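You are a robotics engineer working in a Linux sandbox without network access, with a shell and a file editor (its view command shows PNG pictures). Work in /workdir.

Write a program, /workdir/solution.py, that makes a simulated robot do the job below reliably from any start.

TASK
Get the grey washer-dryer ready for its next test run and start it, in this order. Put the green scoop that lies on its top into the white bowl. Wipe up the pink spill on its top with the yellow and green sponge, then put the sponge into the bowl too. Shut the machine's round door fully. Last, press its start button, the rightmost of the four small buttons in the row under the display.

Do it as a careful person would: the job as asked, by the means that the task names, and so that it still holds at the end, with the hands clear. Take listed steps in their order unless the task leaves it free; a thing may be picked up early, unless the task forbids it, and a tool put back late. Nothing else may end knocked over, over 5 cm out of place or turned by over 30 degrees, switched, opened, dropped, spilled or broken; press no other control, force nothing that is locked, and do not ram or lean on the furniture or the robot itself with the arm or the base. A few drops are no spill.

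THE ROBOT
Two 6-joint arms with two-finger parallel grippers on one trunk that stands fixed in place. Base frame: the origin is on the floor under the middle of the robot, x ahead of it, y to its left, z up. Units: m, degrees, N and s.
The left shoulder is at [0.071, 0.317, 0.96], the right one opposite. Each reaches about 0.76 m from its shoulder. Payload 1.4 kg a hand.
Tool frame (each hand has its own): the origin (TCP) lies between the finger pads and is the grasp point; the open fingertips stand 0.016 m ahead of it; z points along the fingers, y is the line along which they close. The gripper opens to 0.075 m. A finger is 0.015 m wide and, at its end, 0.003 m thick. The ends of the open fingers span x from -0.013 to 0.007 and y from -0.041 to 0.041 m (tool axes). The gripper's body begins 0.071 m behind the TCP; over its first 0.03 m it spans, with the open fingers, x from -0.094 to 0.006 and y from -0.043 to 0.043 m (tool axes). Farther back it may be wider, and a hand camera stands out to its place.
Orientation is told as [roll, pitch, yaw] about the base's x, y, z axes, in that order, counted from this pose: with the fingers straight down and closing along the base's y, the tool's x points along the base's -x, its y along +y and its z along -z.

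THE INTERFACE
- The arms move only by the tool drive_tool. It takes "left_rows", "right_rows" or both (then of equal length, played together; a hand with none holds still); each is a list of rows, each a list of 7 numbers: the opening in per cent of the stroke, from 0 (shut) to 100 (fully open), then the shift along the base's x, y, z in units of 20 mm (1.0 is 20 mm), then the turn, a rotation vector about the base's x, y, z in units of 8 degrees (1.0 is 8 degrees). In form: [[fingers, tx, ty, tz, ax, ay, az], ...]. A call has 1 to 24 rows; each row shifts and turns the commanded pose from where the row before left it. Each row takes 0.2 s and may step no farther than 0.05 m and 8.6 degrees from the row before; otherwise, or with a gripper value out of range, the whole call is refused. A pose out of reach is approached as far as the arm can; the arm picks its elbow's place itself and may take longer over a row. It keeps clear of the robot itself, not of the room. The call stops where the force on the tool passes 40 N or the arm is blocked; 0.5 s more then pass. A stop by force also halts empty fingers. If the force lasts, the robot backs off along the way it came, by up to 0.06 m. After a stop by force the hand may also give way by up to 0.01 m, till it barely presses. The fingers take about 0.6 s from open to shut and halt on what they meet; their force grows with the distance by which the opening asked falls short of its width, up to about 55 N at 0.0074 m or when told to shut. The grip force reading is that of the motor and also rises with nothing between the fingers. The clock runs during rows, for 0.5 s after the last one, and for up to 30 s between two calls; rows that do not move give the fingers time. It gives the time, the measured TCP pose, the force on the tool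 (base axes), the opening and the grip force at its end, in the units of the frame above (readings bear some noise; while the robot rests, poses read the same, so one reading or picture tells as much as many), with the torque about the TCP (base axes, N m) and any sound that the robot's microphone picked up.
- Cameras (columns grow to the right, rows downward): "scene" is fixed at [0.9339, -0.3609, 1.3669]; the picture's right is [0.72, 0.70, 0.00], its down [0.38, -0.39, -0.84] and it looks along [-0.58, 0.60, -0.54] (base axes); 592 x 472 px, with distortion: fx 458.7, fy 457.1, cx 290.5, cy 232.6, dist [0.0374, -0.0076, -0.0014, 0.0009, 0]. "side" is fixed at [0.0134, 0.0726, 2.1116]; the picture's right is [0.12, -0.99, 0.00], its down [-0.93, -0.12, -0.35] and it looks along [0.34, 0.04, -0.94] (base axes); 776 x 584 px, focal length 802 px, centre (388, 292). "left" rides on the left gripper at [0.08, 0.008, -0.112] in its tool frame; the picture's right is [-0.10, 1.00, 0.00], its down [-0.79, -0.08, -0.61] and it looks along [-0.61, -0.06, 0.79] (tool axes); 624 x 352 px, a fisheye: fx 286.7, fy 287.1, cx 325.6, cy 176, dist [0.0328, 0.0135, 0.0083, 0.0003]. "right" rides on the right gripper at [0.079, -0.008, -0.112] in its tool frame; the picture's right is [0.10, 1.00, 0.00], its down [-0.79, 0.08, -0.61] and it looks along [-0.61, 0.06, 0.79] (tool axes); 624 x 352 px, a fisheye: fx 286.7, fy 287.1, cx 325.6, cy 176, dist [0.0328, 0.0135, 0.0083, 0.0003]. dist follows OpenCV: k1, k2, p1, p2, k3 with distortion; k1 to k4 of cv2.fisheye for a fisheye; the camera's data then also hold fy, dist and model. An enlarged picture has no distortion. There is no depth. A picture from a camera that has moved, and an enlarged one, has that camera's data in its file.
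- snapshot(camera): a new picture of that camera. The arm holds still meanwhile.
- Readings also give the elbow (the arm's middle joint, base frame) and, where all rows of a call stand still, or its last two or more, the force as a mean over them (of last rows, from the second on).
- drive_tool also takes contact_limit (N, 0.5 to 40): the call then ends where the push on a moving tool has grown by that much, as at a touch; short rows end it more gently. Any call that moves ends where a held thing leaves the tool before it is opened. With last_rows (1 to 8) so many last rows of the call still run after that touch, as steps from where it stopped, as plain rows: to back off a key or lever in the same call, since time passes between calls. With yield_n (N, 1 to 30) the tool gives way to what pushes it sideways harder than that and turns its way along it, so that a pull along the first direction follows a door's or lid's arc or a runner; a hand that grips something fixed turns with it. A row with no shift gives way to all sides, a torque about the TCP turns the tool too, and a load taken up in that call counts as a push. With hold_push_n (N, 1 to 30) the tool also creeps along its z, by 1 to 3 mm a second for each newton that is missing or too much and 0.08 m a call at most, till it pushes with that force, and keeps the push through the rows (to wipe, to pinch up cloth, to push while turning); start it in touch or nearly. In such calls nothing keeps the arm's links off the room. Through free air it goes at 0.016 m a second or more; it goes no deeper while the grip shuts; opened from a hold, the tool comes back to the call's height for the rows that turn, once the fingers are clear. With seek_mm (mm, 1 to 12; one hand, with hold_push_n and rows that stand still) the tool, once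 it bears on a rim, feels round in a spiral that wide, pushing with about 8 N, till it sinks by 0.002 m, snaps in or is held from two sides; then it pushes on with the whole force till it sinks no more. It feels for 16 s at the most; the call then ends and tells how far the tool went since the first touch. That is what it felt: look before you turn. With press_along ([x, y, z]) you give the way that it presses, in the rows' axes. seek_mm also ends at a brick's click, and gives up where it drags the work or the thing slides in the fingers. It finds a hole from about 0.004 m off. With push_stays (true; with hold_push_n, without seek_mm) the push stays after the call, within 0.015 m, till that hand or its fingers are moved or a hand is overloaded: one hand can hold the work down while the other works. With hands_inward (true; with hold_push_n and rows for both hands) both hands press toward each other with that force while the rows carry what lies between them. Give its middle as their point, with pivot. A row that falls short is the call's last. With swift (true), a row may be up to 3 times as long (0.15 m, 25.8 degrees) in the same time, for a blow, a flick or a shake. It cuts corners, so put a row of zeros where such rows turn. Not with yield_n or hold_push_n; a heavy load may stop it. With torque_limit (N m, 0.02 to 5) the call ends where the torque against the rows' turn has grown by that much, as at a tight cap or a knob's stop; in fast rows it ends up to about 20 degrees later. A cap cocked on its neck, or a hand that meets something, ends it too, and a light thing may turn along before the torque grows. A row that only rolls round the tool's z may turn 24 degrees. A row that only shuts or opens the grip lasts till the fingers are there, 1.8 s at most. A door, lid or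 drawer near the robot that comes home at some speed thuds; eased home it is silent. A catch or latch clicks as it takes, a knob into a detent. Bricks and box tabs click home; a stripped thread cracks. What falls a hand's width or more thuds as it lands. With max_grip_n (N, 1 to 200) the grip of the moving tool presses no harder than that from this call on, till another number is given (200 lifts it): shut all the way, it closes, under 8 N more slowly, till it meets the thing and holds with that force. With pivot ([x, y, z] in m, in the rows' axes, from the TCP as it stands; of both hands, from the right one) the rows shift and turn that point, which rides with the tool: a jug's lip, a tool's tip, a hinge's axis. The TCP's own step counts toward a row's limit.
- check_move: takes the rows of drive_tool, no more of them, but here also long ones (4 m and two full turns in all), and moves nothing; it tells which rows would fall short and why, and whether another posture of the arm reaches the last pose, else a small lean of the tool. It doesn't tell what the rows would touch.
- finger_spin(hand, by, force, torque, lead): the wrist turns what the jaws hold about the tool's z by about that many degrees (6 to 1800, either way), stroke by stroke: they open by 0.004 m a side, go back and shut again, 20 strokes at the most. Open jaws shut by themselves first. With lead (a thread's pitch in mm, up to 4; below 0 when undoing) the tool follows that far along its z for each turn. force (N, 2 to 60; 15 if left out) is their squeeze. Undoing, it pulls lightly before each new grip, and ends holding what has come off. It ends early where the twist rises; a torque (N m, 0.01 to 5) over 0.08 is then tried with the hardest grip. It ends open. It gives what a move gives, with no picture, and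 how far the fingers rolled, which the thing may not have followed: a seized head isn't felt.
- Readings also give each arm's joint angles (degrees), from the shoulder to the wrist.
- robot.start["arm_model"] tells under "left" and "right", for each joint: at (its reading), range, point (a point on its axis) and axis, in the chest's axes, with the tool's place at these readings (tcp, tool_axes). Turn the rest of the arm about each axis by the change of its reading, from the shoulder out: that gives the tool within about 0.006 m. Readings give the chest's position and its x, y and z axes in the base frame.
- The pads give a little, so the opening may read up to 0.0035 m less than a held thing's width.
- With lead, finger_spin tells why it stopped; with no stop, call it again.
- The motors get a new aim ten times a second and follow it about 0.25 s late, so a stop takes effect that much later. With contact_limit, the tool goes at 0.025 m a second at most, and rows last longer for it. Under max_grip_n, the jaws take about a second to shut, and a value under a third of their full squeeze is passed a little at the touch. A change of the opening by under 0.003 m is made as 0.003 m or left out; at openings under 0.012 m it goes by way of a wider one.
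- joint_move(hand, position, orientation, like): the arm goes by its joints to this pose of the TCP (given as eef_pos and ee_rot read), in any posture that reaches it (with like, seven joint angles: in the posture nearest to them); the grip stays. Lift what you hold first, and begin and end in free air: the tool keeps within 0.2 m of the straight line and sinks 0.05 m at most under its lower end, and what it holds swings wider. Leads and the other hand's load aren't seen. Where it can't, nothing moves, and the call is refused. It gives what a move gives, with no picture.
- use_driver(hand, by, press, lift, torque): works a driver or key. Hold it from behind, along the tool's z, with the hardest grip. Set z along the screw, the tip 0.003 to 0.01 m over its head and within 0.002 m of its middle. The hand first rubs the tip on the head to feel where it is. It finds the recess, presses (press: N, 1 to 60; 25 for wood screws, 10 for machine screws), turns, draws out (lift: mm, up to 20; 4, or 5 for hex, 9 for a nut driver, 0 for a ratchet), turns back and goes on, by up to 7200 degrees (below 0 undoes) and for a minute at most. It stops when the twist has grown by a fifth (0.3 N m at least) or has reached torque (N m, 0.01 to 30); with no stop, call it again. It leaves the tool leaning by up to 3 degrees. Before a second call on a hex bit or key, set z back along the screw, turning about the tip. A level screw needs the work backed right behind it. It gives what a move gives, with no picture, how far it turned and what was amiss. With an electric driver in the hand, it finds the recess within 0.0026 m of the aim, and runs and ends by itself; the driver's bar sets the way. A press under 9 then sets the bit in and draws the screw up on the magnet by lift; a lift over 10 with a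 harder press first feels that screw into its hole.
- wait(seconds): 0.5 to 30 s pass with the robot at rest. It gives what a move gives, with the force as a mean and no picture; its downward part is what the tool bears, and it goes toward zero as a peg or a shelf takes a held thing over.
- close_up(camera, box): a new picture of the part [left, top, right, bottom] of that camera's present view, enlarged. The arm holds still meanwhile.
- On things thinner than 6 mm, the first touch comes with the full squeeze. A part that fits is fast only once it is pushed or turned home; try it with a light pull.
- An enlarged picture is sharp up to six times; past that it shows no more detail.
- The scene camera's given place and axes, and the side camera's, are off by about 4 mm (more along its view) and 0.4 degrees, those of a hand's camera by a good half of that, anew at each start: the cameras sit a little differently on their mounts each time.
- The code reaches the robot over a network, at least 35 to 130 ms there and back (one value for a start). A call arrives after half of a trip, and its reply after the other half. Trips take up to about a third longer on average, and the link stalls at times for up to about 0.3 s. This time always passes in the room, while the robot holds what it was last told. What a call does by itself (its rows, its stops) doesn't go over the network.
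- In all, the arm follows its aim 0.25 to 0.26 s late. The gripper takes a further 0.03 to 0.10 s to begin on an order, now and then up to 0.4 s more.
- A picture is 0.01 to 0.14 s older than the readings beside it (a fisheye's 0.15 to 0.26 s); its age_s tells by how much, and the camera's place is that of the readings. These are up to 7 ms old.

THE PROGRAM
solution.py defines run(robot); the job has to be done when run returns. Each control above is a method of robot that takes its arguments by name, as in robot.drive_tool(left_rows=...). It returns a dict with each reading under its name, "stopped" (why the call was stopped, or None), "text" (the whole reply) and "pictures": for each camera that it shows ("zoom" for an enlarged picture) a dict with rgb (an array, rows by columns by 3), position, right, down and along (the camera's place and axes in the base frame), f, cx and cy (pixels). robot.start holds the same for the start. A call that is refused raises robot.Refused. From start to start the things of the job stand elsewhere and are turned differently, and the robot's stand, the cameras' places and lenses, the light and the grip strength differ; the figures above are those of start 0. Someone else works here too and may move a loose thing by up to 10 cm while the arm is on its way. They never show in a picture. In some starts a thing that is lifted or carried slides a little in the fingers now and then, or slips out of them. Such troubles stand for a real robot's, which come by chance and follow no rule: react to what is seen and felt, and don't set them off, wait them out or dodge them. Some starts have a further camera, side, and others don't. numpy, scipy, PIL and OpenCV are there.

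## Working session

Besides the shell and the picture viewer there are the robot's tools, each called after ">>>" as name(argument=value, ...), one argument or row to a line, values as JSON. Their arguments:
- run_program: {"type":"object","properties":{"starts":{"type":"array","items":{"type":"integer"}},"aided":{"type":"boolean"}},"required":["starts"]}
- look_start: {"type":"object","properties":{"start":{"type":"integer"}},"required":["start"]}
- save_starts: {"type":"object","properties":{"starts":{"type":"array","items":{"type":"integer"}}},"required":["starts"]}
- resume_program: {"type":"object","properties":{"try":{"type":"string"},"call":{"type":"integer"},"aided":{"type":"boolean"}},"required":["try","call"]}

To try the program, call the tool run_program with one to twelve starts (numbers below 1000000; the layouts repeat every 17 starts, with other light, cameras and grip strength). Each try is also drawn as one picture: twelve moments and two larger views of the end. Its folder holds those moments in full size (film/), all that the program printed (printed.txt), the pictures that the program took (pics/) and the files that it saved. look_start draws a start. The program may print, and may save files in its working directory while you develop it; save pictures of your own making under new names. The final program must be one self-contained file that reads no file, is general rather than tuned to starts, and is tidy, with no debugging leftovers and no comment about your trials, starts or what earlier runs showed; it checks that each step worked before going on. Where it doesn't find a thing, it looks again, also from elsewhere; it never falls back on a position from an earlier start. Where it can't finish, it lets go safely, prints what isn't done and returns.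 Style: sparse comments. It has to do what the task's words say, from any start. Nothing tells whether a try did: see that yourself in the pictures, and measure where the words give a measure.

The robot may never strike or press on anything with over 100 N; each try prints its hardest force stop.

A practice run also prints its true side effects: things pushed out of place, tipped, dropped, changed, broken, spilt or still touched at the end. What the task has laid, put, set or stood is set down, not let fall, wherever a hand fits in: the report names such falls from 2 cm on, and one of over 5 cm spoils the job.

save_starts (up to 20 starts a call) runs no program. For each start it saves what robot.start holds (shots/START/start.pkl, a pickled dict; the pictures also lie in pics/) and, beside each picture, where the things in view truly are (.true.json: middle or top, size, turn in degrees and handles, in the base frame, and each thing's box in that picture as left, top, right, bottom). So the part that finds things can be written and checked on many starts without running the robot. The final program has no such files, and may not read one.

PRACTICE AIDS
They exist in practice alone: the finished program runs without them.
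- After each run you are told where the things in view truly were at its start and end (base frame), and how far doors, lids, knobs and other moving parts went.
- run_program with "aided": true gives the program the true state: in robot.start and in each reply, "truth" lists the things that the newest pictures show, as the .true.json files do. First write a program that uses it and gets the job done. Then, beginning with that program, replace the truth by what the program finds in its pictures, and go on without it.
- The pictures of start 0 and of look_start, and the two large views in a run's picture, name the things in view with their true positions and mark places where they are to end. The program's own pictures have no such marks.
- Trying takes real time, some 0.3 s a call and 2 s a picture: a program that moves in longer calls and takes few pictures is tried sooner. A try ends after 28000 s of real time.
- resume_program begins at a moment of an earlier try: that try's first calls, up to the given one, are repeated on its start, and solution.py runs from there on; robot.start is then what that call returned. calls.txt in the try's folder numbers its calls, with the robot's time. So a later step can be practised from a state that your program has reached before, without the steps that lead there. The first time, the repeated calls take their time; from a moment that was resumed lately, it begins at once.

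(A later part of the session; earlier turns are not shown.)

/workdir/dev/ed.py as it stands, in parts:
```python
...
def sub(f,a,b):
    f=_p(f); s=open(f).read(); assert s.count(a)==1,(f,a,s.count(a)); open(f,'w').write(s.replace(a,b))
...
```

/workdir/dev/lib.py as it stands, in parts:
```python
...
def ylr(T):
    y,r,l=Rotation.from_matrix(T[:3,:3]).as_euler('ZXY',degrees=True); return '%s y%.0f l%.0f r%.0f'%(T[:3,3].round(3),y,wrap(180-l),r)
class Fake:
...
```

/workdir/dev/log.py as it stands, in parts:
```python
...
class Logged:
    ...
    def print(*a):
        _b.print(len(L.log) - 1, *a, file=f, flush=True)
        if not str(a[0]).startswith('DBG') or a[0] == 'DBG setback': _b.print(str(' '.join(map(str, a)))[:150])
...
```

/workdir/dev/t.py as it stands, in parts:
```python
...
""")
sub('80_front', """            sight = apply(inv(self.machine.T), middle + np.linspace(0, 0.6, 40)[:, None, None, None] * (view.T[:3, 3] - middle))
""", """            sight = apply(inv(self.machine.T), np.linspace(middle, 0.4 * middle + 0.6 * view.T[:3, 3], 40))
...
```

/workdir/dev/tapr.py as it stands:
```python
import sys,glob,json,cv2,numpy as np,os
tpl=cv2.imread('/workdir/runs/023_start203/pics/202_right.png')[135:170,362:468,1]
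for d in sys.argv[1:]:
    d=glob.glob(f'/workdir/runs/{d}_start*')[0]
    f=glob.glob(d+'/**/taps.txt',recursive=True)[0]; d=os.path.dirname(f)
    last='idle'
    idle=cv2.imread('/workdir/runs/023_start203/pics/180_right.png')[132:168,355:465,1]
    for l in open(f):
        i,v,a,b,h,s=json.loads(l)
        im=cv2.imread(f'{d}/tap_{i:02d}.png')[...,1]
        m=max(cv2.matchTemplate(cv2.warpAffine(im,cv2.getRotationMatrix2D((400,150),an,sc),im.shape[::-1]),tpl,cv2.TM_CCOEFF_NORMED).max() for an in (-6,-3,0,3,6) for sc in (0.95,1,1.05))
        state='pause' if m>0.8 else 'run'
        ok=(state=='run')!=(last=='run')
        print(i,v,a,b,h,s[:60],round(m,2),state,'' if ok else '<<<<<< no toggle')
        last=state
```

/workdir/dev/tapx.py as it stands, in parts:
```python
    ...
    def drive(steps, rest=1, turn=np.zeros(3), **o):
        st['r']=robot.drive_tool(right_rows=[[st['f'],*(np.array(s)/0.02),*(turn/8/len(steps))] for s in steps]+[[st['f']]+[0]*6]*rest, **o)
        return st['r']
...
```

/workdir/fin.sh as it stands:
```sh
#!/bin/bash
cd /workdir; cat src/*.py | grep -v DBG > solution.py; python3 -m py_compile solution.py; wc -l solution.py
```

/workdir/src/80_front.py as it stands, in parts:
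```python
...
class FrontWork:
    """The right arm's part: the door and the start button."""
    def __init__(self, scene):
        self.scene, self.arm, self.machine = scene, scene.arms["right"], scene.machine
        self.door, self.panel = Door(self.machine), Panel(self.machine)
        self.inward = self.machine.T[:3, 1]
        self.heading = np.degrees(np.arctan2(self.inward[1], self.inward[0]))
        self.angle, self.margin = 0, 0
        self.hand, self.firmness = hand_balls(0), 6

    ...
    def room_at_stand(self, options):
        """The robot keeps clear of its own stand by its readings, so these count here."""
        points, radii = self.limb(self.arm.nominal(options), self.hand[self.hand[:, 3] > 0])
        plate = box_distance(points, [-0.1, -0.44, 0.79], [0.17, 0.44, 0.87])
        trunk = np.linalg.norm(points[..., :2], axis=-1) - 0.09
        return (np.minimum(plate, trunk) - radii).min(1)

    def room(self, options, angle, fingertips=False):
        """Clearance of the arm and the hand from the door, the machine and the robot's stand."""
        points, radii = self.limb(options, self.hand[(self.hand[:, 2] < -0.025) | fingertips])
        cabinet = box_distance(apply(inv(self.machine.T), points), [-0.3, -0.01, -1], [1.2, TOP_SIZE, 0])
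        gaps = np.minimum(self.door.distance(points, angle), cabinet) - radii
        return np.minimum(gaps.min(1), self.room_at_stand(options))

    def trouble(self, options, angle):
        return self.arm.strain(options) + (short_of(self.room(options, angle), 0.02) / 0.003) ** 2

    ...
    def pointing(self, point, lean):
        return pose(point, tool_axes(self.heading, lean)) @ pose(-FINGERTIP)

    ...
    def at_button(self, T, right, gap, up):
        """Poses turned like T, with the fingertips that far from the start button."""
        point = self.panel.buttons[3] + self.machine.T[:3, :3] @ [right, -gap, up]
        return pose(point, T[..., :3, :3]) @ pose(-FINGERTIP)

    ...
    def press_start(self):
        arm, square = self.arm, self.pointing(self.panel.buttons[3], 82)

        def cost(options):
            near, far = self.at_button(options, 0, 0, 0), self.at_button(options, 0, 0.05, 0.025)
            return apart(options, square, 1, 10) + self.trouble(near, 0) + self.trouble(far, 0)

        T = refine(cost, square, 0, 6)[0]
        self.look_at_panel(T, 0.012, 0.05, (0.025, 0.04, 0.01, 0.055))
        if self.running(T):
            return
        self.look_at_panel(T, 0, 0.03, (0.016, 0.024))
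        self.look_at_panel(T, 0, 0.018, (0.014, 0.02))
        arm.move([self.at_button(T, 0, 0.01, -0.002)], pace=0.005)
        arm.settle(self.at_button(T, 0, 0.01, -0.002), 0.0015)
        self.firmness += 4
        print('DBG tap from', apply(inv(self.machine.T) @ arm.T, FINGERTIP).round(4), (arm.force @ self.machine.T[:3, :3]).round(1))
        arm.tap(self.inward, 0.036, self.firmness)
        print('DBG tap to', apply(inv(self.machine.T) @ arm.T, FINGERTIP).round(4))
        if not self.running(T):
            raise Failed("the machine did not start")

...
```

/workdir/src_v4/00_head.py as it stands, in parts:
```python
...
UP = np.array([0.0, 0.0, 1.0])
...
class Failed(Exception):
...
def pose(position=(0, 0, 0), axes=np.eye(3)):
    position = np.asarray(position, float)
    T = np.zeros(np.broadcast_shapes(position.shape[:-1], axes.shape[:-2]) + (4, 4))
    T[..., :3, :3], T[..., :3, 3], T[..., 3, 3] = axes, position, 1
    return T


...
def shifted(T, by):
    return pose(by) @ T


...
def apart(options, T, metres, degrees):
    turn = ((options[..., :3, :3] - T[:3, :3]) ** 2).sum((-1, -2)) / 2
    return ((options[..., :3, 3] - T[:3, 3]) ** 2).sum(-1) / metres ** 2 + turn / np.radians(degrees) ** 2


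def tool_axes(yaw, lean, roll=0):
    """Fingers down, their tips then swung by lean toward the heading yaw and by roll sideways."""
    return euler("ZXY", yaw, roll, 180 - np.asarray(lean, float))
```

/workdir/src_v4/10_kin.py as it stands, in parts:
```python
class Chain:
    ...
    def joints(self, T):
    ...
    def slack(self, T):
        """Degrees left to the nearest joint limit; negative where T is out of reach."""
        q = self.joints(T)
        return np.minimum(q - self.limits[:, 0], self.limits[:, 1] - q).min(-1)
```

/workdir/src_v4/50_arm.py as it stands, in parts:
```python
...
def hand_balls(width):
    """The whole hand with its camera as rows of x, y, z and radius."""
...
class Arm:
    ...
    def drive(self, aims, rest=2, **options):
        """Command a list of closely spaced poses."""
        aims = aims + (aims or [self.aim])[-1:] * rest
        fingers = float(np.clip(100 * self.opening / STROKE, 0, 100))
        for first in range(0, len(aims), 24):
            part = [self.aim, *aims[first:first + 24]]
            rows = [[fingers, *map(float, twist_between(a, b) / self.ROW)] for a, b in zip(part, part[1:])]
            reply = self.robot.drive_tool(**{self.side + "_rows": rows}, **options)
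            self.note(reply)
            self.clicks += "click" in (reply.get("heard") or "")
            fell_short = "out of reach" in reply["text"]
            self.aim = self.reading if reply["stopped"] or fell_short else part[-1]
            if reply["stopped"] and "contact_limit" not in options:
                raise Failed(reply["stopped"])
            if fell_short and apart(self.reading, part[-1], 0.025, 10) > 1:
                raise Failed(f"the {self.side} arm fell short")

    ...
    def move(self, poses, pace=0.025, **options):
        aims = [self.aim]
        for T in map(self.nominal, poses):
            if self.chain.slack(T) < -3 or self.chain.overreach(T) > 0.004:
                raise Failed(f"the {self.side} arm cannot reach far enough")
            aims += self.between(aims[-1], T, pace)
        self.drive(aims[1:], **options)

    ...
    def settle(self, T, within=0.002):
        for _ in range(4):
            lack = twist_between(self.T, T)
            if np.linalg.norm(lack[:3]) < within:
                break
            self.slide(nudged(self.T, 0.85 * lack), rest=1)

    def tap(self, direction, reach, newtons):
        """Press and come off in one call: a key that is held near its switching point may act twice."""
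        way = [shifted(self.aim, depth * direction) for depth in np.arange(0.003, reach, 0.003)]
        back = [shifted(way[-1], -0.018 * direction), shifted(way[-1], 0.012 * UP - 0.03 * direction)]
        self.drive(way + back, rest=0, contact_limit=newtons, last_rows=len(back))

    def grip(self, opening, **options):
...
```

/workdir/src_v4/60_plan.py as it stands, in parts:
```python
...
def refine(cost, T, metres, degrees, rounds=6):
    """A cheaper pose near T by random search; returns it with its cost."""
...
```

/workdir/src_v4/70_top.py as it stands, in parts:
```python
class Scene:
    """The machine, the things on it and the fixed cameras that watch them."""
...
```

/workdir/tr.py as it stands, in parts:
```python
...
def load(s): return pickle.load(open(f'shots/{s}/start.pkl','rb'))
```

>>> resume_program(
  try="023_start205",
  call=188,
)

```text
start 205: the program ran to its end; ended at 505 s after 159 calls; force stops 1, the hardest at 40 N; side effects: none; picture: runs/034_start205/film.png
truly, at the start (base frame, m): powder scoop middle [0.687, 0.474, 0.866], turned -45.0 degrees; weighing bowl middle [0.662, 0.301, 0.902], turned -45.0 degrees; sponge middle [0.429, 0.492, 0.868]; grey washer-dryer door middle [0.373, 0.192, 0.552], turned to 25.0 degrees (shut 0.0, open 135.0); grey washer-dryer start button middle [0.475, 0.213, 0.784], slid to -0.0 (shut 0.0, open 0.002); grey washer-dryer program dial middle [0.347, 0.327, 0.797], turned to 45.0 degrees (shut 0.0, open 315.0); grey washer-dryer delay button middle [0.403, 0.285, 0.784], slid to -0.0 (shut 0.0, open 0.002); slim washer temperature dial middle [-0.113, 0.846, 0.762], turned to 30.0 degrees (shut -90.0, open 90.0); grey washer-dryer rinse plus button middle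 [0.427, 0.261, 0.784], slid to -0.0 (shut 0.0, open 0.002); masking tape strip middle [0.436, 0.254, 0.831], turned -45.0 degrees
truly, at the end (base frame, m): powder scoop middle [0.663, 0.287, 0.867], turned 29.0 degrees; weighing bowl middle [0.662, 0.301, 0.902], turned -45.0 degrees; sponge middle [0.66, 0.316, 0.885]; grey washer-dryer door middle [0.445, 0.246, 0.552], turned to -0.0 degrees (shut 0.0, open 135.0); grey washer-dryer start button middle [0.475, 0.213, 0.784], slid to -0.0 (shut 0.0, open 0.002); grey washer-dryer prewash button middle [0.451, 0.237, 0.784], slid to -0.0 (shut 0.0, open 0.002); grey washer-dryer spin dial middle [0.522, 0.157, 0.796], turned to 30.0 degrees (shut -90.0, open 90.0); masking tape strip middle [0.436, 0.254, 0.831], turned -45.0 degrees; grey washer-dryer rinse plus button middle [0.427, 0.261, 0.784], slid to -0.0 (shut 0.0, open 0.002); grey washer-dryer delay button middle [0.403, 0.285, 0.784], slid to -0.0 (shut 0.0, open 0.002); grey washer-dryer drum light button middle [0.562, 0.126, 0.814], slid to -0.0 (shut 0.0, open 0.002); grey washer-dryer program dial middle [0.347, 0.327, 0.797], turned to 45.0 degrees (shut 0.0, open 315.0); grey washer-dryer power button middle [0.315, 0.373, 0.817], slid to -0.0 (shut 0.0, open 0.002); slim washer power button middle [-0.002, 0.746, 0.801], slid to -0.0 (shut 0.0, open 0.002)
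truly, parts that move: grey washer-dryer door turns from 0 (shut) to 135 (open) degrees: 25 at the start, -0 to 25 on the way, -0 at the end; grey washer-dryer start button slides from 0 (shut) to 2 (open) mm: -0 at the start, -0 to -0 on the way, -0 at the end; grey washer-dryer program dial turns from 0 (shut) to 315 (open) degrees: 45 at the start, 45 to 45 on the way, 45 at the end; grey washer-dryer delay button slides from 0 (shut) to 2 (open) mm: -0 at the start, -0 to -0 on the way, -0 at the end; slim washer temperature dial turns from -90 (shut) to 90 (open) degrees: 30 at the start, 30 to 30 on the way, 30 at the end; grey washer-dryer rinse plus button slides from 0 (shut) to 2 (open) mm: -0 at the start, -0 to -0 on the way, -0 at the end; grey washer-dryer spin dial turns from -90 (shut) to 90 (open) degrees: 30 at the start, 30 to 30 on the way, 30 at the end; grey washer-dryer prewash button slides from 0 (shut) to 2 (open) mm: -0 at the start, -0 to -0 on the way, -0 at the end
z axis -0.0006988166755047986 0.9954560192420998 -0.09512002390187091 y -0.02178539369191501
```

>>> resume_program(
  try="023_start206",
  call=166,
)

```text
start 206: the program ran to its end; ended at 444 s after 150 calls; force stops 0; side effects: none; picture: runs/035_start206/film.png
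truly, at the start (base frame, m): powder scoop middle [0.651, 0.51, 0.866], turned -45.0 degrees; weighing bowl middle [0.626, 0.337, 0.902], turned -45.0 degrees; sponge middle [0.393, 0.528, 0.868]; grey washer-dryer door middle [0.338, 0.228, 0.552], turned to 25.0 degrees (shut 0.0, open 135.0); grey washer-dryer start button middle [0.44, 0.249, 0.784], slid to -0.0 (shut 0.0, open 0.002); grey washer-dryer power button middle [0.28, 0.408, 0.817], slid to -0.0 (shut 0.0, open 0.002); grey washer-dryer program dial middle [0.312, 0.363, 0.797], turned to 45.0 degrees (shut 0.0, open 315.0); grey washer-dryer delay button middle [0.367, 0.321, 0.784], slid to -0.0 (shut 0.0, open 0.002); grey washer-dryer rinse plus button middle [0.392, 0.297, 0.784], slid to -0.0 (shut 0.0, open 0.002); masking tape strip middle [0.401, 0.289, 0.831], turned -45.0 degrees; grey washer-dryer prewash button middle [0.416, 0.273, 0.784], slid to -0.0 (shut 0.0, open 0.002); slim washer temperature dial middle [-0.149, 0.881, 0.762], turned to 30.0 degrees (shut -90.0, open 90.0)
truly, at the end (base frame, m): powder scoop middle [0.623, 0.344, 0.864], turned -30.0 degrees; weighing bowl middle [0.626, 0.337, 0.902], turned -45.0 degrees; sponge middle [0.638, 0.337, 0.89]; grey washer-dryer door middle [0.41, 0.281, 0.552], turned to -0.0 degrees (shut 0.0, open 135.0); grey washer-dryer start button middle [0.44, 0.249, 0.784], slid to -0.0 (shut 0.0, open 0.002); grey washer-dryer prewash button middle [0.416, 0.273, 0.784], slid to -0.0 (shut 0.0, open 0.002); grey washer-dryer spin dial middle [0.486, 0.192, 0.796], turned to 30.0 degrees (shut -90.0, open 90.0); masking tape strip middle [0.401, 0.289, 0.831], turned -45.0 degrees; grey washer-dryer rinse plus button middle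 [0.392, 0.297, 0.784], slid to -0.0 (shut 0.0, open 0.002); grey washer-dryer delay button middle [0.367, 0.321, 0.784], slid to -0.0 (shut 0.0, open 0.002); grey washer-dryer drum light button middle [0.527, 0.162, 0.814], slid to -0.0 (shut 0.0, open 0.002); grey washer-dryer program dial middle [0.312, 0.363, 0.797], turned to 45.0 degrees (shut 0.0, open 315.0); grey washer-dryer power button middle [0.28, 0.408, 0.817], slid to -0.0 (shut 0.0, open 0.002)
truly, parts that move: grey washer-dryer door turns from 0 (shut) to 135 (open) degrees: 25 at the start, -0 to 25 on the way, -0 at the end; grey washer-dryer start button slides from 0 (shut) to 2 (open) mm: -0 at the start, -0 to -0 on the way, -0 at the end; grey washer-dryer power button slides from 0 (shut) to 2 (open) mm: -0 at the start, -0 to -0 on the way, -0 at the end; grey washer-dryer program dial turns from 0 (shut) to 315 (open) degrees: 45 at the start, 45 to 45 on the way, 45 at the end; grey washer-dryer delay button slides from 0 (shut) to 2 (open) mm: -0 at the start, -0 to -0 on the way, -0 at the end; grey washer-dryer rinse plus button slides from 0 (shut) to 2 (open) mm: -0 at the start, -0 to -0 on the way, -0 at the end; grey washer-dryer prewash button slides from 0 (shut) to 2 (open) mm: -0 at the start, -0 to -0 on the way, -0 at the end; slim washer temperature dial turns from -90 (shut) to 90 (open) degrees: 30 at the start, 30 to 30 on the way, 30 at the end
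z axis 0.026564984806259215 0.9976501720104654 -0.0630026348775955 y -0.013967347884804915
```

>>> resume_program(
  try="023_start211",
  call=167,
)

```text
start 211: the program ran to its end; ended at 447 s after 148 calls; force stops 0; side effects: none; picture: runs/036_start211/film.png
truly, at the start (base frame, m): powder scoop middle [0.581, 0.51, 0.866], turned -45.0 degrees; weighing bowl middle [0.556, 0.337, 0.902], turned -45.0 degrees; sponge middle [0.322, 0.528, 0.868]; grey washer-dryer door middle [0.267, 0.228, 0.552], turned to 25.0 degrees (shut 0.0, open 135.0); grey washer-dryer start button middle [0.369, 0.249, 0.784], slid to -0.0 (shut 0.0, open 0.002); grey washer-dryer power button middle [0.209, 0.408, 0.817], slid to -0.0 (shut 0.0, open 0.002); grey washer-dryer program dial middle [0.241, 0.363, 0.797], turned to 45.0 degrees (shut 0.0, open 315.0); grey washer-dryer delay button middle [0.297, 0.321, 0.784], slid to -0.0 (shut 0.0, open 0.002); slim washer power button middle [-0.108, 0.781, 0.801], slid to -0.0 (shut 0.0, open 0.002); grey washer-dryer rinse plus button middle [0.321, 0.297, 0.784], slid to -0.0 (shut 0.0, open 0.002); masking tape strip middle [0.33, 0.289, 0.831], turned -45.0 degrees; slim washer prewash button middle [-0.132, 0.805, 0.799], slid to -0.0 (shut 0.0, open 0.002); slim washer rinse plus button middle [-0.132, 0.805, 0.778], slid to -0.0 (shut 0.0, open 0.002); grey washer-dryer prewash button middle [0.345, 0.273, 0.784], slid to -0.0 (shut 0.0, open 0.002); slim washer no spin button middle [-0.132, 0.805, 0.758], slid to -0.0 (shut 0.0, open 0.002); slim washer start button middle [-0.132, 0.805, 0.738], slid to -0.0 (shut 0.0, open 0.002)
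truly, at the end (base frame, m): powder scoop middle [0.55, 0.335, 0.864], turned -2.0 degrees; weighing bowl middle [0.556, 0.337, 0.902], turned -45.0 degrees; sponge middle [0.57, 0.337, 0.889]; grey washer-dryer door middle [0.339, 0.281, 0.552], turned to -0.0 degrees (shut 0.0, open 135.0); grey washer-dryer start button middle [0.369, 0.249, 0.784], slid to -0.0 (shut 0.0, open 0.002); grey washer-dryer prewash button middle [0.345, 0.273, 0.784], slid to -0.0 (shut 0.0, open 0.002); grey washer-dryer spin dial middle [0.416, 0.192, 0.796], turned to 30.0 degrees (shut -90.0, open 90.0); masking tape strip middle [0.33, 0.289, 0.831], turned -45.0 degrees; grey washer-dryer rinse plus button middle [0.321, 0.297, 0.784], slid to -0.0 (shut 0.0, open 0.002); grey washer-dryer delay button middle [0.297, 0.321, 0.784], slid to -0.0 (shut 0.0, open 0.002); grey washer-dryer drum light button middle [0.456, 0.162, 0.814], slid to -0.0 (shut 0.0, open 0.002); grey washer-dryer program dial middle [0.241, 0.363, 0.797], turned to 45.0 degrees (shut 0.0, open 315.0); grey washer-dryer power button middle [0.209, 0.408, 0.817], slid to -0.0 (shut 0.0, open 0.002); slim washer power button middle [-0.108, 0.781, 0.801], slid to -0.0 (shut 0.0, open 0.002); slim washer prewash button middle [-0.132, 0.805, 0.799], slid to -0.0 (shut 0.0, open 0.002); slim washer rinse plus button middle [-0.132, 0.805, 0.778], slid to -0.0 (shut 0.0, open 0.002)
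truly, parts that move: grey washer-dryer door turns from 0 (shut) to 135 (open) degrees: 25 at the start, -0 to 25 on the way, -0 at the end; grey washer-dryer start button slides from 0 (shut) to 2 (open) mm: -0 at the start, -0 to -0 on the way, -0 at the end; grey washer-dryer power button slides from 0 (shut) to 2 (open) mm: -0 at the start, -0 to -0 on the way, -0 at the end; grey washer-dryer program dial turns from 0 (shut) to 315 (open) degrees: 45 at the start, 45 to 45 on the way, 45 at the end; grey washer-dryer delay button slides from 0 (shut) to 2 (open) mm: -0 at the start, -0 to -0 on the way, -0 at the end; slim washer power button slides from 0 (shut) to 2 (open) mm: -0 at the start, -0 to -0 on the way, -0 at the end; grey washer-dryer rinse plus button slides from 0 (shut) to 2 (open) mm: -0 at the start, -0 to -0 on the way, -0 at the end; slim washer prewash button slides from 0 (shut) to 2 (open) mm: -0 at the start, -0 to -0 on the way, -0 at the end
z axis -0.09200324677650838 0.9444320323559218 -0.3155412310993195 y 0.11860415139298619
```

```bash
cd /workdir && ./fin.sh && for r in $(ls runs | tail -3 | cut -c1-3); do echo == $r; python3 dev/tapr.py $r | grep -E "<<<|click, click|None|stopped"; done
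```

```text
1514 solution.py
== 034
0 d=12 rows=4 x=3.5 [3.0, 2.0, -0.8] [4, -19, -6] None  0.48 run 
1 d=15 rows=5 x=3.5 [4.3, 1.1, -2.1] [5, -17, -1] click  0.48 run <<<<<< no toggle
20 d=12 rows=4 x=3.5 [3.0, -0.6, -2.3] [4, -17, 2] None  0.47 run <<<<<< no toggle
21 d=15 rows=5 x=3.5 [3.3, 0.4, -1.9] [4, -15, -1] click  0.47 run <<<<<< no toggle
== 035
21 d=15 rows=5 x=3.5 [3.2, -0.2, -1.7] [4, -16, -2] click  0.48 run <<<<<< no toggle
== 036
1 d=15 rows=5 x=3.5 [4.7, 0.5, -1.4] [9, -13, 1] click, click  0.48 run <<<<<< no toggle
4 d=12 rows=4 x=3.5 [2.5, 0.3, 1.2] [5, -14, 3] None  0.48 run <<<<<< no toggle
8 d=12 rows=4 x=3.5 [3.0, -0.6, -1.4] [4, -14, 3] None  0.48 run 
12 d=12 rows=4 x=3.5 [3.8, -0.1, -0.2] [8, -14, 2] None  0.95 pause <<<<<< no toggle
14 d=18 rows=6 x=3.5 [5.3, -0.6, -0.5] [10, -17, -2] click, click  0.49 run <<<<<< no toggle
16 d=12 rows=4 x=3.5 [3.9, -1.0, -1.8] [5, -16, 2] None  0.96 pause <<<<<< no toggle
20 d=12 rows=4 x=3.5 [3.1, 0.5, 0.7] [7, -17, -1] None  0.47 run <<<<<< no toggle
21 d=15 rows=5 x=3.5 [3.3, 0.6, -0.4] [5, -16, -3] click  0.48 run <<<<<< no toggle
```

```bash
cd /workdir && python3 - <<'EOF'
import glob,os
from PIL import Image, ImageDraw
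M=Image.new('RGB',(160*12,80*6))
for j,r in enumerate(('034','035','036')):
    for i,f in enumerate(sorted(glob.glob(f'/workdir/runs/{r}_*/**/tap_*.png',recursive=True))):
        im=Image.open(f).convert('RGB').crop((310,100,470,180))
        ImageDraw.Draw(im).text((2,2),f'{r} {i}',fill=(255,0,0))
        M.paste(im,((i%12)*160,(2*j+i//12)*80))
M.save('/workdir/dev/mont_taps.png')
EOF
```

```text
(no output)
```

View /workdir/dev/mont_taps.png

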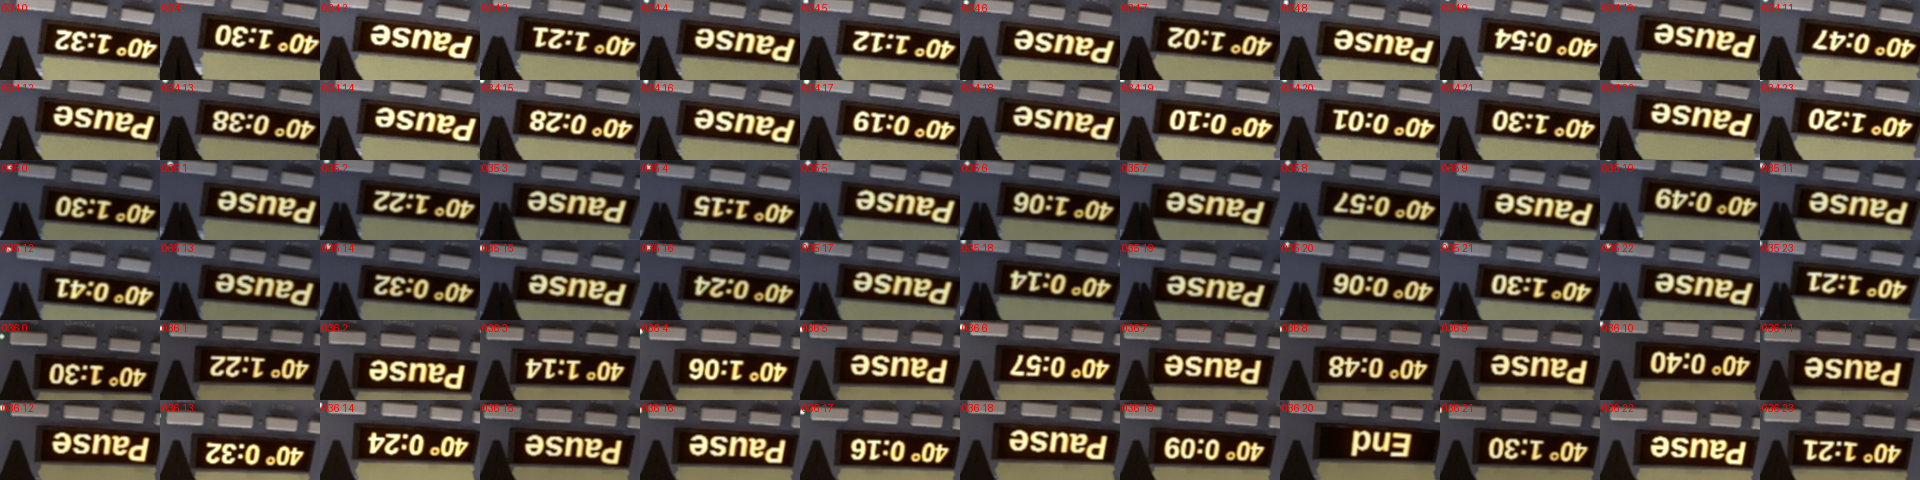

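```bash
cd /workdir && cat dev/lib.py; cat src/10_kin.py | sed -n '/class Chain/,$p'; sed -n '/^def tool_axes/,/^$/p;/^def refine/,/^$/p;/^def apart/,/^$/p' src/*.py
```

```text
import sys,glob,os,pickle; sys.path[:0]=['/workdir']
from tr import *; from mont import mont
for _f in sorted(glob.glob('/workdir/src/*.py')): exec(compile(open(_f).read(),_f,'exec'))
np.set_printoptions(precision=4,suppress=True,linewidth=200)
SHOTS=[s for s in sorted(map(int,os.listdir('/workdir/shots'))) if os.path.exists(f'/workdir/shots/{s}/start.pkl')]
def runlog(n): return pickle.load(open(glob.glob(f'/workdir/runs/{int(n):03d}_*/log.pkl')[0],'rb'))
def true_machine(T):
    o=np.array(T['grey washer-dryer door']['pivot']); o[2]=TOP_Z
    return Machine(pose(o,euler('z',-45))@pose([0.202,0.0125,0]))
def outline(M):
    t=np.linspace(0,TOP_SIZE,40);h=TOP_SIZE/2
    return np.vstack([M.point(t-h,0,0),M.point(t-h,TOP_SIZE,0),M.point(-h,t,0),M.point(h,t,0)])
def dots(im,px,c,r=1):
    for p in np.reshape(px,(-1,2)):
        if np.all(np.abs(p)<5000): cv2.circle(im,(int(round(p[0])),int(round(p[1]))),r,c,-1)
def readT(r,h): return pose(r[h+'_eef_pos'],euler('xyz',*r[h+'_ee_rot'])@np.diag([-1,1,-1]))
def tw(t): return '%s %s'%((t[:3]*1000).round(1),np.degrees(t[3:]).round(1))
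def ylr(T):
    y,r,l=Rotation.from_matrix(T[:3,:3]).as_euler('ZXY',degrees=True); return '%s y%.0f l%.0f r%.0f'%(T[:3,3].round(3),y,wrap(180-l),r)
class Fake:
    def __init__(s,st): s.start=st
def rl(d): return pickle.load(open(glob.glob(f'/workdir/runs/{d}/log.pkl')[0],'rb'))
def runlog(n):
    n=str(n); r,_,s=n.partition(':'); return rl(f'{int(r):03d}_start{s or "*"}')
class Chain:
    """Closed-form kinematics of a yaw, three pitches, a sideways wrist joint and a roll."""

    def __init__(self, model, chest):
        point = apply(chest, model["point"])
        axis = unit(np.array(model["axis"])[5:] @ chest[:3, :3].T)
        tool = chest @ pose(model["tcp"], np.array(model["tool_axes"]).T)
        wrist = point[6] + axis[1] * ((point[5] - point[6]) @ axis[1])
        self.base = np.r_[point[0, :2], point[1, 2]]
        links = np.diff([self.base, point[1], point[3], point[4], wrist], axis=0)
        self.lengths = np.linalg.norm(links, axis=1)
        self.wrist = apply(inv(tool), wrist)
        crook = model["at"][3] - np.degrees(np.arccos(unit(links[1]) @ unit(links[2])))
        limits = np.array(model["range"])[[0, 1, 3, 4, 5, 6]]
        limits[0] = np.sort(limits[0] * np.sign(model["axis"][0][2]))
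        limits[2] = np.maximum(limits[2] - crook, 14)
        limits[3] += crook
        limits[4] -= limits[4].mean()
        self.limits = limits

    def _in_plane(self, T):
        """The arm plane's yaw, the tool's axes and pitch in it, and the wrist's place from the shoulder."""
        R = T[..., :3, :3]
        w = T[..., :3, 3] + R @ self.wrist - self.base
        yaw = np.degrees(np.arctan2(w[..., 1], w[..., 0]))
        M = euler("z", -yaw) @ R
        pitch = np.arctan2(M[..., 0, 2], M[..., 2, 2]) % (2 * np.pi)
        r = np.hypot(w[..., 0], w[..., 1]) - self.lengths[0] - self.lengths[3] * np.sin(pitch)
        return yaw, M, pitch, r, w[..., 2] - self.lengths[3] * np.cos(pitch)

    def overreach(self, T):
        return np.maximum(np.hypot(*self._in_plane(T)[3:]) - self.lengths[1:3].sum(), 0)

    def joints(self, T):
        yaw, M, pitch, r, h = self._in_plane(T)
        side = -np.arcsin(np.clip(M[..., 1, 2], -1, 1))
        roll = np.arctan2(M[..., 1, 0], M[..., 1, 1])
        upper, fore = self.lengths[1:3]
        bend = np.arccos(np.clip((r * r + h * h - upper ** 2 - fore ** 2) / (2 * upper * fore), -1, 1))
        bend = np.maximum(bend, np.radians(12))
        lift = np.arctan2(r, h) - np.arctan2(fore * np.sin(bend), upper + fore * np.cos(bend))
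        return np.stack([yaw, *np.degrees([lift, bend, pitch - lift - bend, side, roll])], -1)

    def skeleton(self, q):
        """Shoulder, elbow, wrist pitch joint and wrist centre."""
        tilt = np.radians(np.concatenate([90 + 0 * q[..., :1], np.cumsum(q[..., 1:4], -1)], -1))
        r, h = np.cumsum(self.lengths * np.sin(tilt), -1), np.cumsum(self.lengths * np.cos(tilt), -1)
        yaw = np.radians(q[..., :1])
        return self.base + np.stack([r * np.cos(yaw), r * np.sin(yaw), h], -1)

    def tool(self, q):
        R = euler("ZYX", q[..., 0], q[..., 1:4].sum(-1), q[..., 4]) @ euler("z", q[..., 5])
        return pose(self.skeleton(q)[..., 3, :] - R @ self.wrist, R)

    def slack(self, T):
        """Degrees left to the nearest joint limit; negative where T is out of reach."""
        q = self.joints(T)
        return np.minimum(q - self.limits[:, 0], self.limits[:, 1] - q).min(-1)
def apart(options, T, metres, degrees):
    turn = ((options[..., :3, :3] - T[:3, :3]) ** 2).sum((-1, -2)) / 2
    return ((options[..., :3, 3] - T[:3, 3]) ** 2).sum(-1) / metres ** 2 + turn / np.radians(degrees) ** 2

def tool_axes(yaw, lean, roll=0):
    """Fingers down, their tips then swung by lean toward the heading yaw and by roll sideways."""
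    return euler("ZXY", yaw, roll, 180 - np.asarray(lean, float))

def refine(cost, T, metres, degrees, rounds=6):
    """A cheaper pose near T by random search; returns it with its cost."""
    random, scale = np.random.default_rng(1), np.r_[np.broadcast_to(metres, 3), [np.radians(degrees)] * 3]
    for _ in range(rounds):
        twists = random.normal(size=(120, 6)) * scale * np.linspace(0, 1.3, 120)[:, None]
        options = pose(T[:3, 3] + twists[:, :3], Rotation.from_rotvec(twists[:, 3:]).as_matrix() @ T[:3, :3])
        costs = cost(options)
        T, scale = options[costs.argmin()], scale * 0.8
        if costs.min() < 1e-6:
            break
    return T, costs.min()
```

```bash
cd /workdir && cat tr.py | head -20; cat > dev/d1.py <<'EOF'
exec(open('/workdir/dev/lib.py').read())
for s in (203,0,1,2):
    st=pickle.load(open(f'/workdir/shots/{s}/start.pkl','rb'))
    sc=Scene(Fake(st)); f=FrontWork(sc); arm=f.arm
    square=f.pointing(f.panel.buttons[3],82)
    def cost(options):
        near, far = f.at_button(options, 0, 0, 0), f.at_button(options, 0, 0.05, 0.025)
        return apart(options, square, 1, 10) + f.trouble(near, 0) + f.trouble(far, 0)
    T=refine(cost,square,0,6)[0]
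    print(s,'chosen',ylr(T),T[:3,2]@f.machine.T[:3,:3],arm.chain.limits.T)
    if s!=203: continue
    for yaw in (-12,0,12):
      for lean in (70,76,82,88):
        P=pose([0,0,0],tool_axes(f.heading+yaw,lean))[None]
        out=[]
        for O in (f.at_button(P,0,0.01,-0.002),f.at_button(P,0.012,0.05,0.025)):
            out+=[arm.chain.joints(O)[0].round(),arm.slack(O).round(),(1000*f.room(O,0)).round(),(1000*f.room_at_stand(O)).round()]
        print(yaw,lean,*out)
EOF
python3 dev/d1.py
```

```text
import pickle,json,glob,numpy as np
def truth(s):
    T={}
    for f in glob.glob(f'shots/{s}/pics/*.true.json'):
        for t in json.load(open(f))['things']: T[t['name']]=t
    return T
def load(s): return pickle.load(open(f'shots/{s}/start.pkl','rb'))
DBG score 0.706
203 chosen [0.353 0.238 0.78 ] y49 l72 r2 [-0.0714  0.9495 -0.3056] [[-148.      -88.       14.      -74.2554  -88.     -118.    ]
 [ 173.      118.      161.2554  101.7446   88.      118.    ]]
-12 70 [ 70.  59.  78. -22.  35.  15.] [52.] [10.] [10.] [ 71.  49.  92. -26.  35.  15.] [48.] [11.] [11.]
-12 76 [ 71.  62.  80. -35.  36.  11.] [40.] [-12.] [-12.] [ 72.  52.  95. -39.  37.  11.] [35.] [-6.] [-6.]
-12 82 [ 71.  66.  81. -46.  38.   6.] [28.] [-22.] [-22.] [ 72.  56.  96. -51.  39.   6.] [23.] [-27.] [-27.]
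-12 88 [ 72.  70.  80. -58.  39.   2.] [17.] [-32.] [-32.] [ 73.  61.  95. -64.  40.   2.] [11.] [-46.] [-46.]
0 70 [ 67.  57.  84. -30.  20.   8.] [45.] [21.] [21.] [ 67.  47.  98. -33.  21.   8.] [41.] [26.] [26.]
0 76 [ 67.  60.  86. -41.  21.   6.] [33.] [3.] [3.] [ 68.  50. 100. -45.  22.   6.] [29.] [5.] [5.]
0 82 [ 67.  64.  87. -52.  22.   3.] [22.] [-7.] [-7.] [ 68.  55. 101. -57.  23.   3.] [17.] [-19.] [-19.]
0 88 [ 68.  69.  86. -62.  23.   1.] [12.] [-13.] [-13.] [ 68.  60. 101. -68.  23.   1.] [6.] [-27.] [-27.]
12 70 [ 63.  56.  86. -33.   5.   2.] [42.] [27.] [38.] [ 63.  46. 100. -36.   5.   2.] [38.] [40.] [40.]
12 76 [ 63.  59.  89. -44.   6.   1.] [30.] [25.] [25.] [ 63.  50. 103. -48.   6.   1.] [26.] [18.] [18.]
12 82 [ 63.  63.  89. -55.   6.   1.] [20.] [14.] [14.] [ 63.  54. 104. -59.   6.   1.] [15.] [1.] [1.]
12 88 [ 63.  68.  89. -64.   6.   0.] [10.] [7.] [7.] [ 63.  59. 103. -70.   6.   0.] [4.] [-4.] [-4.]
DBG score 0.663
0 chosen [0.426 0.164 0.78 ] y45 l82 r-0 [-0.0007  0.9893 -0.1458] [[-148.      -88.       14.      -74.2408  -88.     -118.    ]
 [ 173.      118.      161.2408  101.7592   88.      118.    ]]
DBG score 0.736
1 chosen [0.456 0.201 0.78 ] y45 l82 r0 [-0.      0.9903 -0.1392] [[-148.      -88.       14.      -74.2443  -88.     -118.    ]
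 [ 173.      118.      161.2443  101.7557   88.      118.    ]]
DBG score 0.656
2 chosen [0.429 0.233 0.78 ] y45 l82 r0 [-0.      0.9903 -0.1392] [[-148.      -88.       14.      -74.2317  -88.     -118.    ]
 [ 173.      118.      161.2317  101.7683   88.      118.    ]]
```

```bash
cd /workdir && (echo "SEED=9; PLAN=[dict(up=8,yaw=11,x=-1),dict(up=5,yaw=7,x=-1)]*10"; cat dev/tapx.py) > solution.py
```

```text
(no output)
```

>>> resume_program(
  try="023_start203",
  call=165,
)

```text
start 203: the program ran to its end; ended at 434 s after 122 calls; force stops 1, the hardest at 40 N; side effects: none; picture: runs/037_start203/film.png
truly, at the start (base frame, m): powder scoop middle [0.581, 0.51, 0.866], turned -45.0 degrees; weighing bowl middle [0.556, 0.337, 0.902], turned -45.0 degrees; sponge middle [0.322, 0.528, 0.868]; grey washer-dryer door middle [0.267, 0.228, 0.552], turned to 25.0 degrees (shut 0.0, open 135.0); grey washer-dryer start button middle [0.369, 0.249, 0.784], slid to -0.0 (shut 0.0, open 0.002); grey washer-dryer power button middle [0.209, 0.408, 0.817], slid to -0.0 (shut 0.0, open 0.002); grey washer-dryer program dial middle [0.241, 0.363, 0.797], turned to 45.0 degrees (shut 0.0, open 315.0); grey washer-dryer delay button middle [0.297, 0.321, 0.784], slid to -0.0 (shut 0.0, open 0.002); grey washer-dryer rinse plus button middle [0.321, 0.297, 0.784], slid to -0.0 (shut 0.0, open 0.002); masking tape strip middle [0.33, 0.289, 0.831], turned -45.0 degrees; grey washer-dryer prewash button middle [0.345, 0.273, 0.784], slid to -0.0 (shut 0.0, open 0.002)
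truly, at the end (base frame, m): powder scoop middle [0.551, 0.34, 0.864], turned 5.0 degrees; weighing bowl middle [0.556, 0.337, 0.902], turned -45.0 degrees; sponge middle [0.567, 0.338, 0.89]; grey washer-dryer door middle [0.339, 0.281, 0.552], turned to -0.0 degrees (shut 0.0, open 135.0); grey washer-dryer start button middle [0.369, 0.249, 0.784], slid to -0.0 (shut 0.0, open 0.002); grey washer-dryer spin dial middle [0.416, 0.192, 0.796], turned to 30.0 degrees (shut -90.0, open 90.0); grey washer-dryer prewash button middle [0.345, 0.273, 0.784], slid to -0.0 (shut 0.0, open 0.002); masking tape strip middle [0.33, 0.289, 0.831], turned -45.0 degrees; grey washer-dryer rinse plus button middle [0.321, 0.297, 0.784], slid to -0.0 (shut 0.0, open 0.002); grey washer-dryer drum light button middle [0.456, 0.162, 0.814], slid to -0.0 (shut 0.0, open 0.002); grey washer-dryer delay button middle [0.297, 0.321, 0.784], slid to -0.0 (shut 0.0, open 0.002); grey washer-dryer program dial middle [0.241, 0.363, 0.797], turned to 45.0 degrees (shut 0.0, open 315.0); grey washer-dryer power button middle [0.209, 0.408, 0.817], slid to -0.0 (shut 0.0, open 0.002)
truly, parts that move: grey washer-dryer door turns from 0 (shut) to 135 (open) degrees: 25 at the start, -0 to 25 on the way, -0 at the end; grey washer-dryer start button slides from 0 (shut) to 2 (open) mm: -0 at the start, -0 to 1.9 on the way, -0 at the end; grey washer-dryer power button slides from 0 (shut) to 2 (open) mm: -0 at the start, -0 to -0 on the way, -0 at the end; grey washer-dryer program dial turns from 0 (shut) to 315 (open) degrees: 45 at the start, 45 to 45 on the way, 45 at the end; grey washer-dryer delay button slides from 0 (shut) to 2 (open) mm: -0 at the start, -0 to -0 on the way,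 -0 at the end; grey washer-dryer rinse plus button slides from 0 (shut) to 2 (open) mm: -0 at the start, -0 to -0 on the way, -0 at the end; grey washer-dryer prewash button slides from 0 (shut) to 2 (open) mm: -0 at the start, -0 to -0 on the way, -0 at the end; grey washer-dryer spin dial turns from -90 (shut) to 90 (open) degrees: 30 at the start, 30 to 30 on the way, 30 at the end
z axis -0.08030142047075665 0.9503839231650111 -0.30050729192935055 y 0.07883661221404042
```

```bash
cd /workdir && ./fin.sh && python3 dev/tapr.py $(ls runs | tail -1 | cut -c1-3)
```

```text
1514 solution.py
0 up=8 yaw=11 x=-1 [0.0, 0.0, 0.0] [5, -14, -2] click  0.46 run 
1 up=5 yaw=7 x=-1 [0.0, 0.9, 1.4] [3, -12, 3] click  0.95 pause 
2 up=8 yaw=11 x=-1 [-0.3, 0.7, -0.1] [3, -13, 1] click  0.46 run 
3 up=5 yaw=7 x=-1 [-1.1, 0.6, -0.7] [3, -13, 0] click  0.95 pause 
4 up=8 yaw=11 x=-1 [-2.3, 1.1, 1.7] [3, -14, 2] click  0.46 run 
5 up=5 yaw=7 x=-1 [-0.3, -0.5, -0.5] [4, -16, 1] click  0.98 pause 
6 up=8 yaw=11 x=-1 [-1.3, 1.1, 0.1] [4, -15, 0] click  0.46 run 
7 up=5 yaw=7 x=-1 [-0.9, 1.1, 1.7] [3, -14, 1] click  0.97 pause 
8 up=8 yaw=11 x=-1 [-0.7, 3.1, 3.0] [4, -15, 2] click  0.47 run 
9 up=5 yaw=7 x=-1 [-0.8, 1.0, -1.6] [3, -13, 1] click  0.97 pause 
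10 up=8 yaw=11 x=-1 [-1.6, 0.6, 0.5] [-3, 11, 3] click stopped 0.46 run 
11 up=5 yaw=7 x=-1 [-0.6, -0.6, -1.2] [3, -16, -1] click  0.95 pause 
12 up=8 yaw=11 x=-1 [-2.4, 1.1, -1.1] [2, -13, -1] click  0.46 run 
13 up=5 yaw=7 x=-1 [-1.5, 0.3, -0.1] [2, -14, 4] click  0.97 pause 
14 up=8 yaw=11 x=-1 [-0.4, 0.3, 1.8] [5, -16, 1] click  0.46 run 
15 up=5 yaw=7 x=-1 [-0.4, -0.1, -0.4] [4, -15, -1] click  0.97 pause 
16 up=8 yaw=11 x=-1 [-1.7, 0.1, 0.5] [3, -15, 0] click  0.47 run 
17 up=5 yaw=7 x=-1 [-1.4, 1.0, 1.5] [3, -16, -1] click  0.96 pause 
18 up=8 yaw=11 x=-1 [-0.7, -0.8, 0.9] [3, -15, 0] click  0.47 run 
19 up=5 yaw=7 x=-1 [-1.9, 0.0, 1.6] [2, -16, 0] click  0.96 pause 
```

```bash
cd /workdir/dev && cat ed.py && python3 - <<'EOF'
from ed import *
sub('50_arm','''    def tap(self, direction, reach, newtons):
        """Press and come off in one call: a key that is held near its switching point may act twice."""
        way = [shifted(self.aim, depth * direction) for depth in np.arange(0.003, reach, 0.003)]
        back = [shifted(way[-1], -0.018 * direction), shifted(way[-1], 0.012 * UP - 0.03 * direction)]
        self.drive(way + back, rest=0, contact_limit=newtons, last_rows=len(back))
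''','''    def tap(self, direction, depth):
        """Press lightly and come off at once, so that a key acts only once; returns whether it clicked."""
        way = [shifted(self.aim, reach * direction) for reach in (*np.linspace(0, depth, 6)[1:], depth, -0.01)]
        clicks = self.clicks
        self.drive(way + [shifted(way[-1], 0.012 * UP - 0.01 * direction)], rest=0)
        return self.clicks > clicks
''')
sub('50_arm','''if reply["stopped"] and "contact_limit" not in options:''','''if reply["stopped"]:''')
sub('80_front','self.hand, self.firmness = hand_balls(0), 6','self.hand, self.tap_depth = hand_balls(0), 0.016')
sub('80_front','''            return apart(options, square, 1, 10) + self.trouble(near, 0) + self.trouble(far, 0)
''','''            slope = (options[:, 2, 2] - square[2, 2]) / 0.04
            return apart(options, square, 1, 10) + slope ** 2 + self.trouble(near, 0) + self.trouble(far, 0)
''')
sub('80_front','''        arm.move([self.at_button(T, 0, 0.01, -0.002)], pace=0.005)
        arm.settle(self.at_button(T, 0, 0.01, -0.002), 0.0015)
        self.firmness += 4
''','''        ready = self.at_button(T, 0.002, 0.01, -0.0015)
        arm.move([ready], pace=0.005)
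        arm.settle(ready, 0.0015)
''')
sub('80_front','''        arm.tap(self.inward, 0.036, self.firmness)
''','''        if not arm.tap(self.inward, self.tap_depth):
            self.tap_depth += 0.004
''')
EOF
cd /workdir; grep -n "contact_limit" src/*.py; cat > dev/d1.py <<'EOF'
exec(open('/workdir/dev/lib.py').read())
for s in (203,3,5,6,7,8,12,13,14,0,1,2):
    st=pickle.load(open(f'/workdir/shots/{s}/start.pkl','rb'))
    sc=Scene(Fake(st)); f=FrontWork(sc); arm=f.arm
    def lp(T,*a):
        O=np.array([f.at_button(T,0,0,0),f.at_button(T,0.012,0.05,0.025),f.at_button(T,0.012,0.05,0.01),f.at_button(T,0.002,0.02,-0.002),f.at_button(T,0.002,0.03,0.01)])
        print(s,ylr(T),(1000*f.room(O,0)).round(),arm.slack(O).round()); raise Failed('')
    f.look_at_panel=lp
    try: f.press_start()
    except Failed: pass
EOF
python3 dev/d1.py | grep -v DBG
```

```text
def _p(f): return '/workdir/'+(f if '/' in f else f'src/{f}.py')
def sub(f,a,b):
    f=_p(f); s=open(f).read(); assert s.count(a)==1,(f,a,s.count(a)); open(f,'w').write(s.replace(a,b))
def span(f,a,z,b):
    f=_p(f); s=open(f).read(); i=s.index(a); j=s.index(z,i) if z else len(s); open(f,'w').write(s[:i]+b+s[j:])
203 [0.353 0.238 0.78 ] y65 l81 r8 [21. 26. 24. 33. 31.] [23. 16. 14. 19. 18.]
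3 [0.359 0.238 0.78 ] y63 l81 r6 [22. 25. 24. 33. 31.] [24. 17. 15. 20. 19.]
5 [0.352 0.238 0.78 ] y66 l81 r7 [21. 26. 24. 33. 31.] [23. 16. 14. 19. 18.]
6 [0.354 0.239 0.78 ] y66 l81 r5 [22. 26. 24. 33. 31.] [23. 16. 14. 19. 19.]
7 [0.356 0.234 0.78 ] y64 l81 r6 [22. 26. 24. 33. 31.] [23. 16. 14. 19. 18.]
8 [0.359 0.236 0.78 ] y63 l81 r6 [22. 25. 23. 33. 31.] [23. 16. 14. 19. 19.]
12 [0.354 0.235 0.78 ] y66 l81 r5 [22. 26. 24. 33. 31.] [23. 16. 14. 19. 18.]
13 [0.358 0.236 0.78 ] y64 l81 r6 [22. 26. 24. 33. 31.] [23. 16. 14. 19. 19.]
14 [0.355 0.24  0.78 ] y65 l81 r5 [22. 26. 23. 33. 31.] [25. 18. 16. 20. 20.]
0 [0.426 0.164 0.78 ] y45 l82 r-0 [31. 35. 34. 42. 40.] [18. 11.  9. 14. 13.]
1 [0.456 0.201 0.78 ] y45 l82 r0 [31. 63. 59. 42. 57.] [28. 20. 18. 23. 22.]
2 [0.429 0.233 0.78 ] y45 l82 r0 [31. 42. 38. 42. 44.] [30. 22. 21. 26. 25.]
```

```bash
cd /workdir && sed -i 's|square\[2, 2\]) / 0.04|square[2, 2]) / 0.07|' src/80_front.py && python3 dev/d1.py | grep -v DBG | head -5; cat dev/ex4.py; ./fin.sh
```

```text
203 [0.353 0.238 0.78 ] y63 l79 r7 [21. 25. 21. 32. 29.] [27. 20. 18. 23. 22.]
3 [0.359 0.238 0.78 ] y61 l79 r6 [22. 25. 21. 32. 29.] [27. 21. 19. 23. 23.]
5 [0.352 0.238 0.78 ] y62 l79 r10 [20. 26. 21. 32. 29.] [27. 21. 18. 23. 23.]
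6 [0.354 0.239 0.78 ] y63 l79 r7 [21. 26. 22. 32. 29.] [27. 20. 18. 23. 22.]
7 [0.356 0.234 0.78 ] y62 l79 r6 [21. 25. 21. 32. 28.] [27. 21. 19. 23. 23.]
def run(robot):
    front = FrontWork(Scene(robot))
    for step in (front.shut_door, front.press_start, front.withdraw):
        persist(front, step, 3, (Failed, robot.Refused))
1517 solution.py
```

```bash
cd /workdir && diff final_v4.py solution.py; awk 'length>120' solution.py | wc -l; python3 -m pyflakes solution.py 2>&1 | head; cp solution.py final_v5.py; cp -r src src_v5
```

```text
672c672
<             if reply["stopped"] and "contact_limit" not in options:
---
>             if reply["stopped"]:
709,713c709,714
<     def tap(self, direction, reach, newtons):
<         """Press and come off in one call: a key that is held near its switching point may act twice."""
<         way = [shifted(self.aim, depth * direction) for depth in np.arange(0.003, reach, 0.003)]
<         back = [shifted(way[-1], -0.018 * direction), shifted(way[-1], 0.012 * UP - 0.03 * direction)]
<         self.drive(way + back, rest=0, contact_limit=newtons, last_rows=len(back))
---
>     def tap(self, direction, depth):
>         """Press lightly and come off at once, so that a key acts only once; returns whether it clicked."""
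>         way = [shifted(self.aim, reach * direction) for reach in (*np.linspace(0, depth, 6)[1:], depth, -0.01)]
>         clicks = self.clicks
>         self.drive(way + [shifted(way[-1], 0.012 * UP - 0.01 * direction)], rest=0)
>         return self.clicks > clicks
1322c1323
<         self.hand, self.firmness = hand_balls(0), 6
---
>         self.hand, self.tap_depth = hand_balls(0), 0.016
1406c1407
<             reach = min(reach - 0.004, 0.018) if arm.clicks else reach - 0.004
---
>             reach = min(reach - 0.004, 0.01) if arm.clicks else reach - 0.004
1459c1460,1461
<             return apart(options, square, 1, 10) + self.trouble(near, 0) + self.trouble(far, 0)
---
>             slope = (options[:, 2, 2] - square[2, 2]) / 0.07
>             return apart(options, square, 1, 10) + slope ** 2 + self.trouble(near, 0) + self.trouble(far, 0)
1467,1470c1469,1473
<         arm.move([self.at_button(T, 0, 0.01, -0.002)], pace=0.005)
<         arm.settle(self.at_button(T, 0, 0.01, -0.002), 0.0015)
<         self.firmness += 4
<         arm.tap(self.inward, 0.036, self.firmness)
---
>         ready = self.at_button(T, 0.002, 0.01, -0.0015)
>         arm.move([ready], pace=0.005)
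>         arm.settle(ready, 0.0015)
>         if not arm.tap(self.inward, self.tap_depth):
>             self.tap_depth += 0.004
0
python3.13: No module named pyflakes
```

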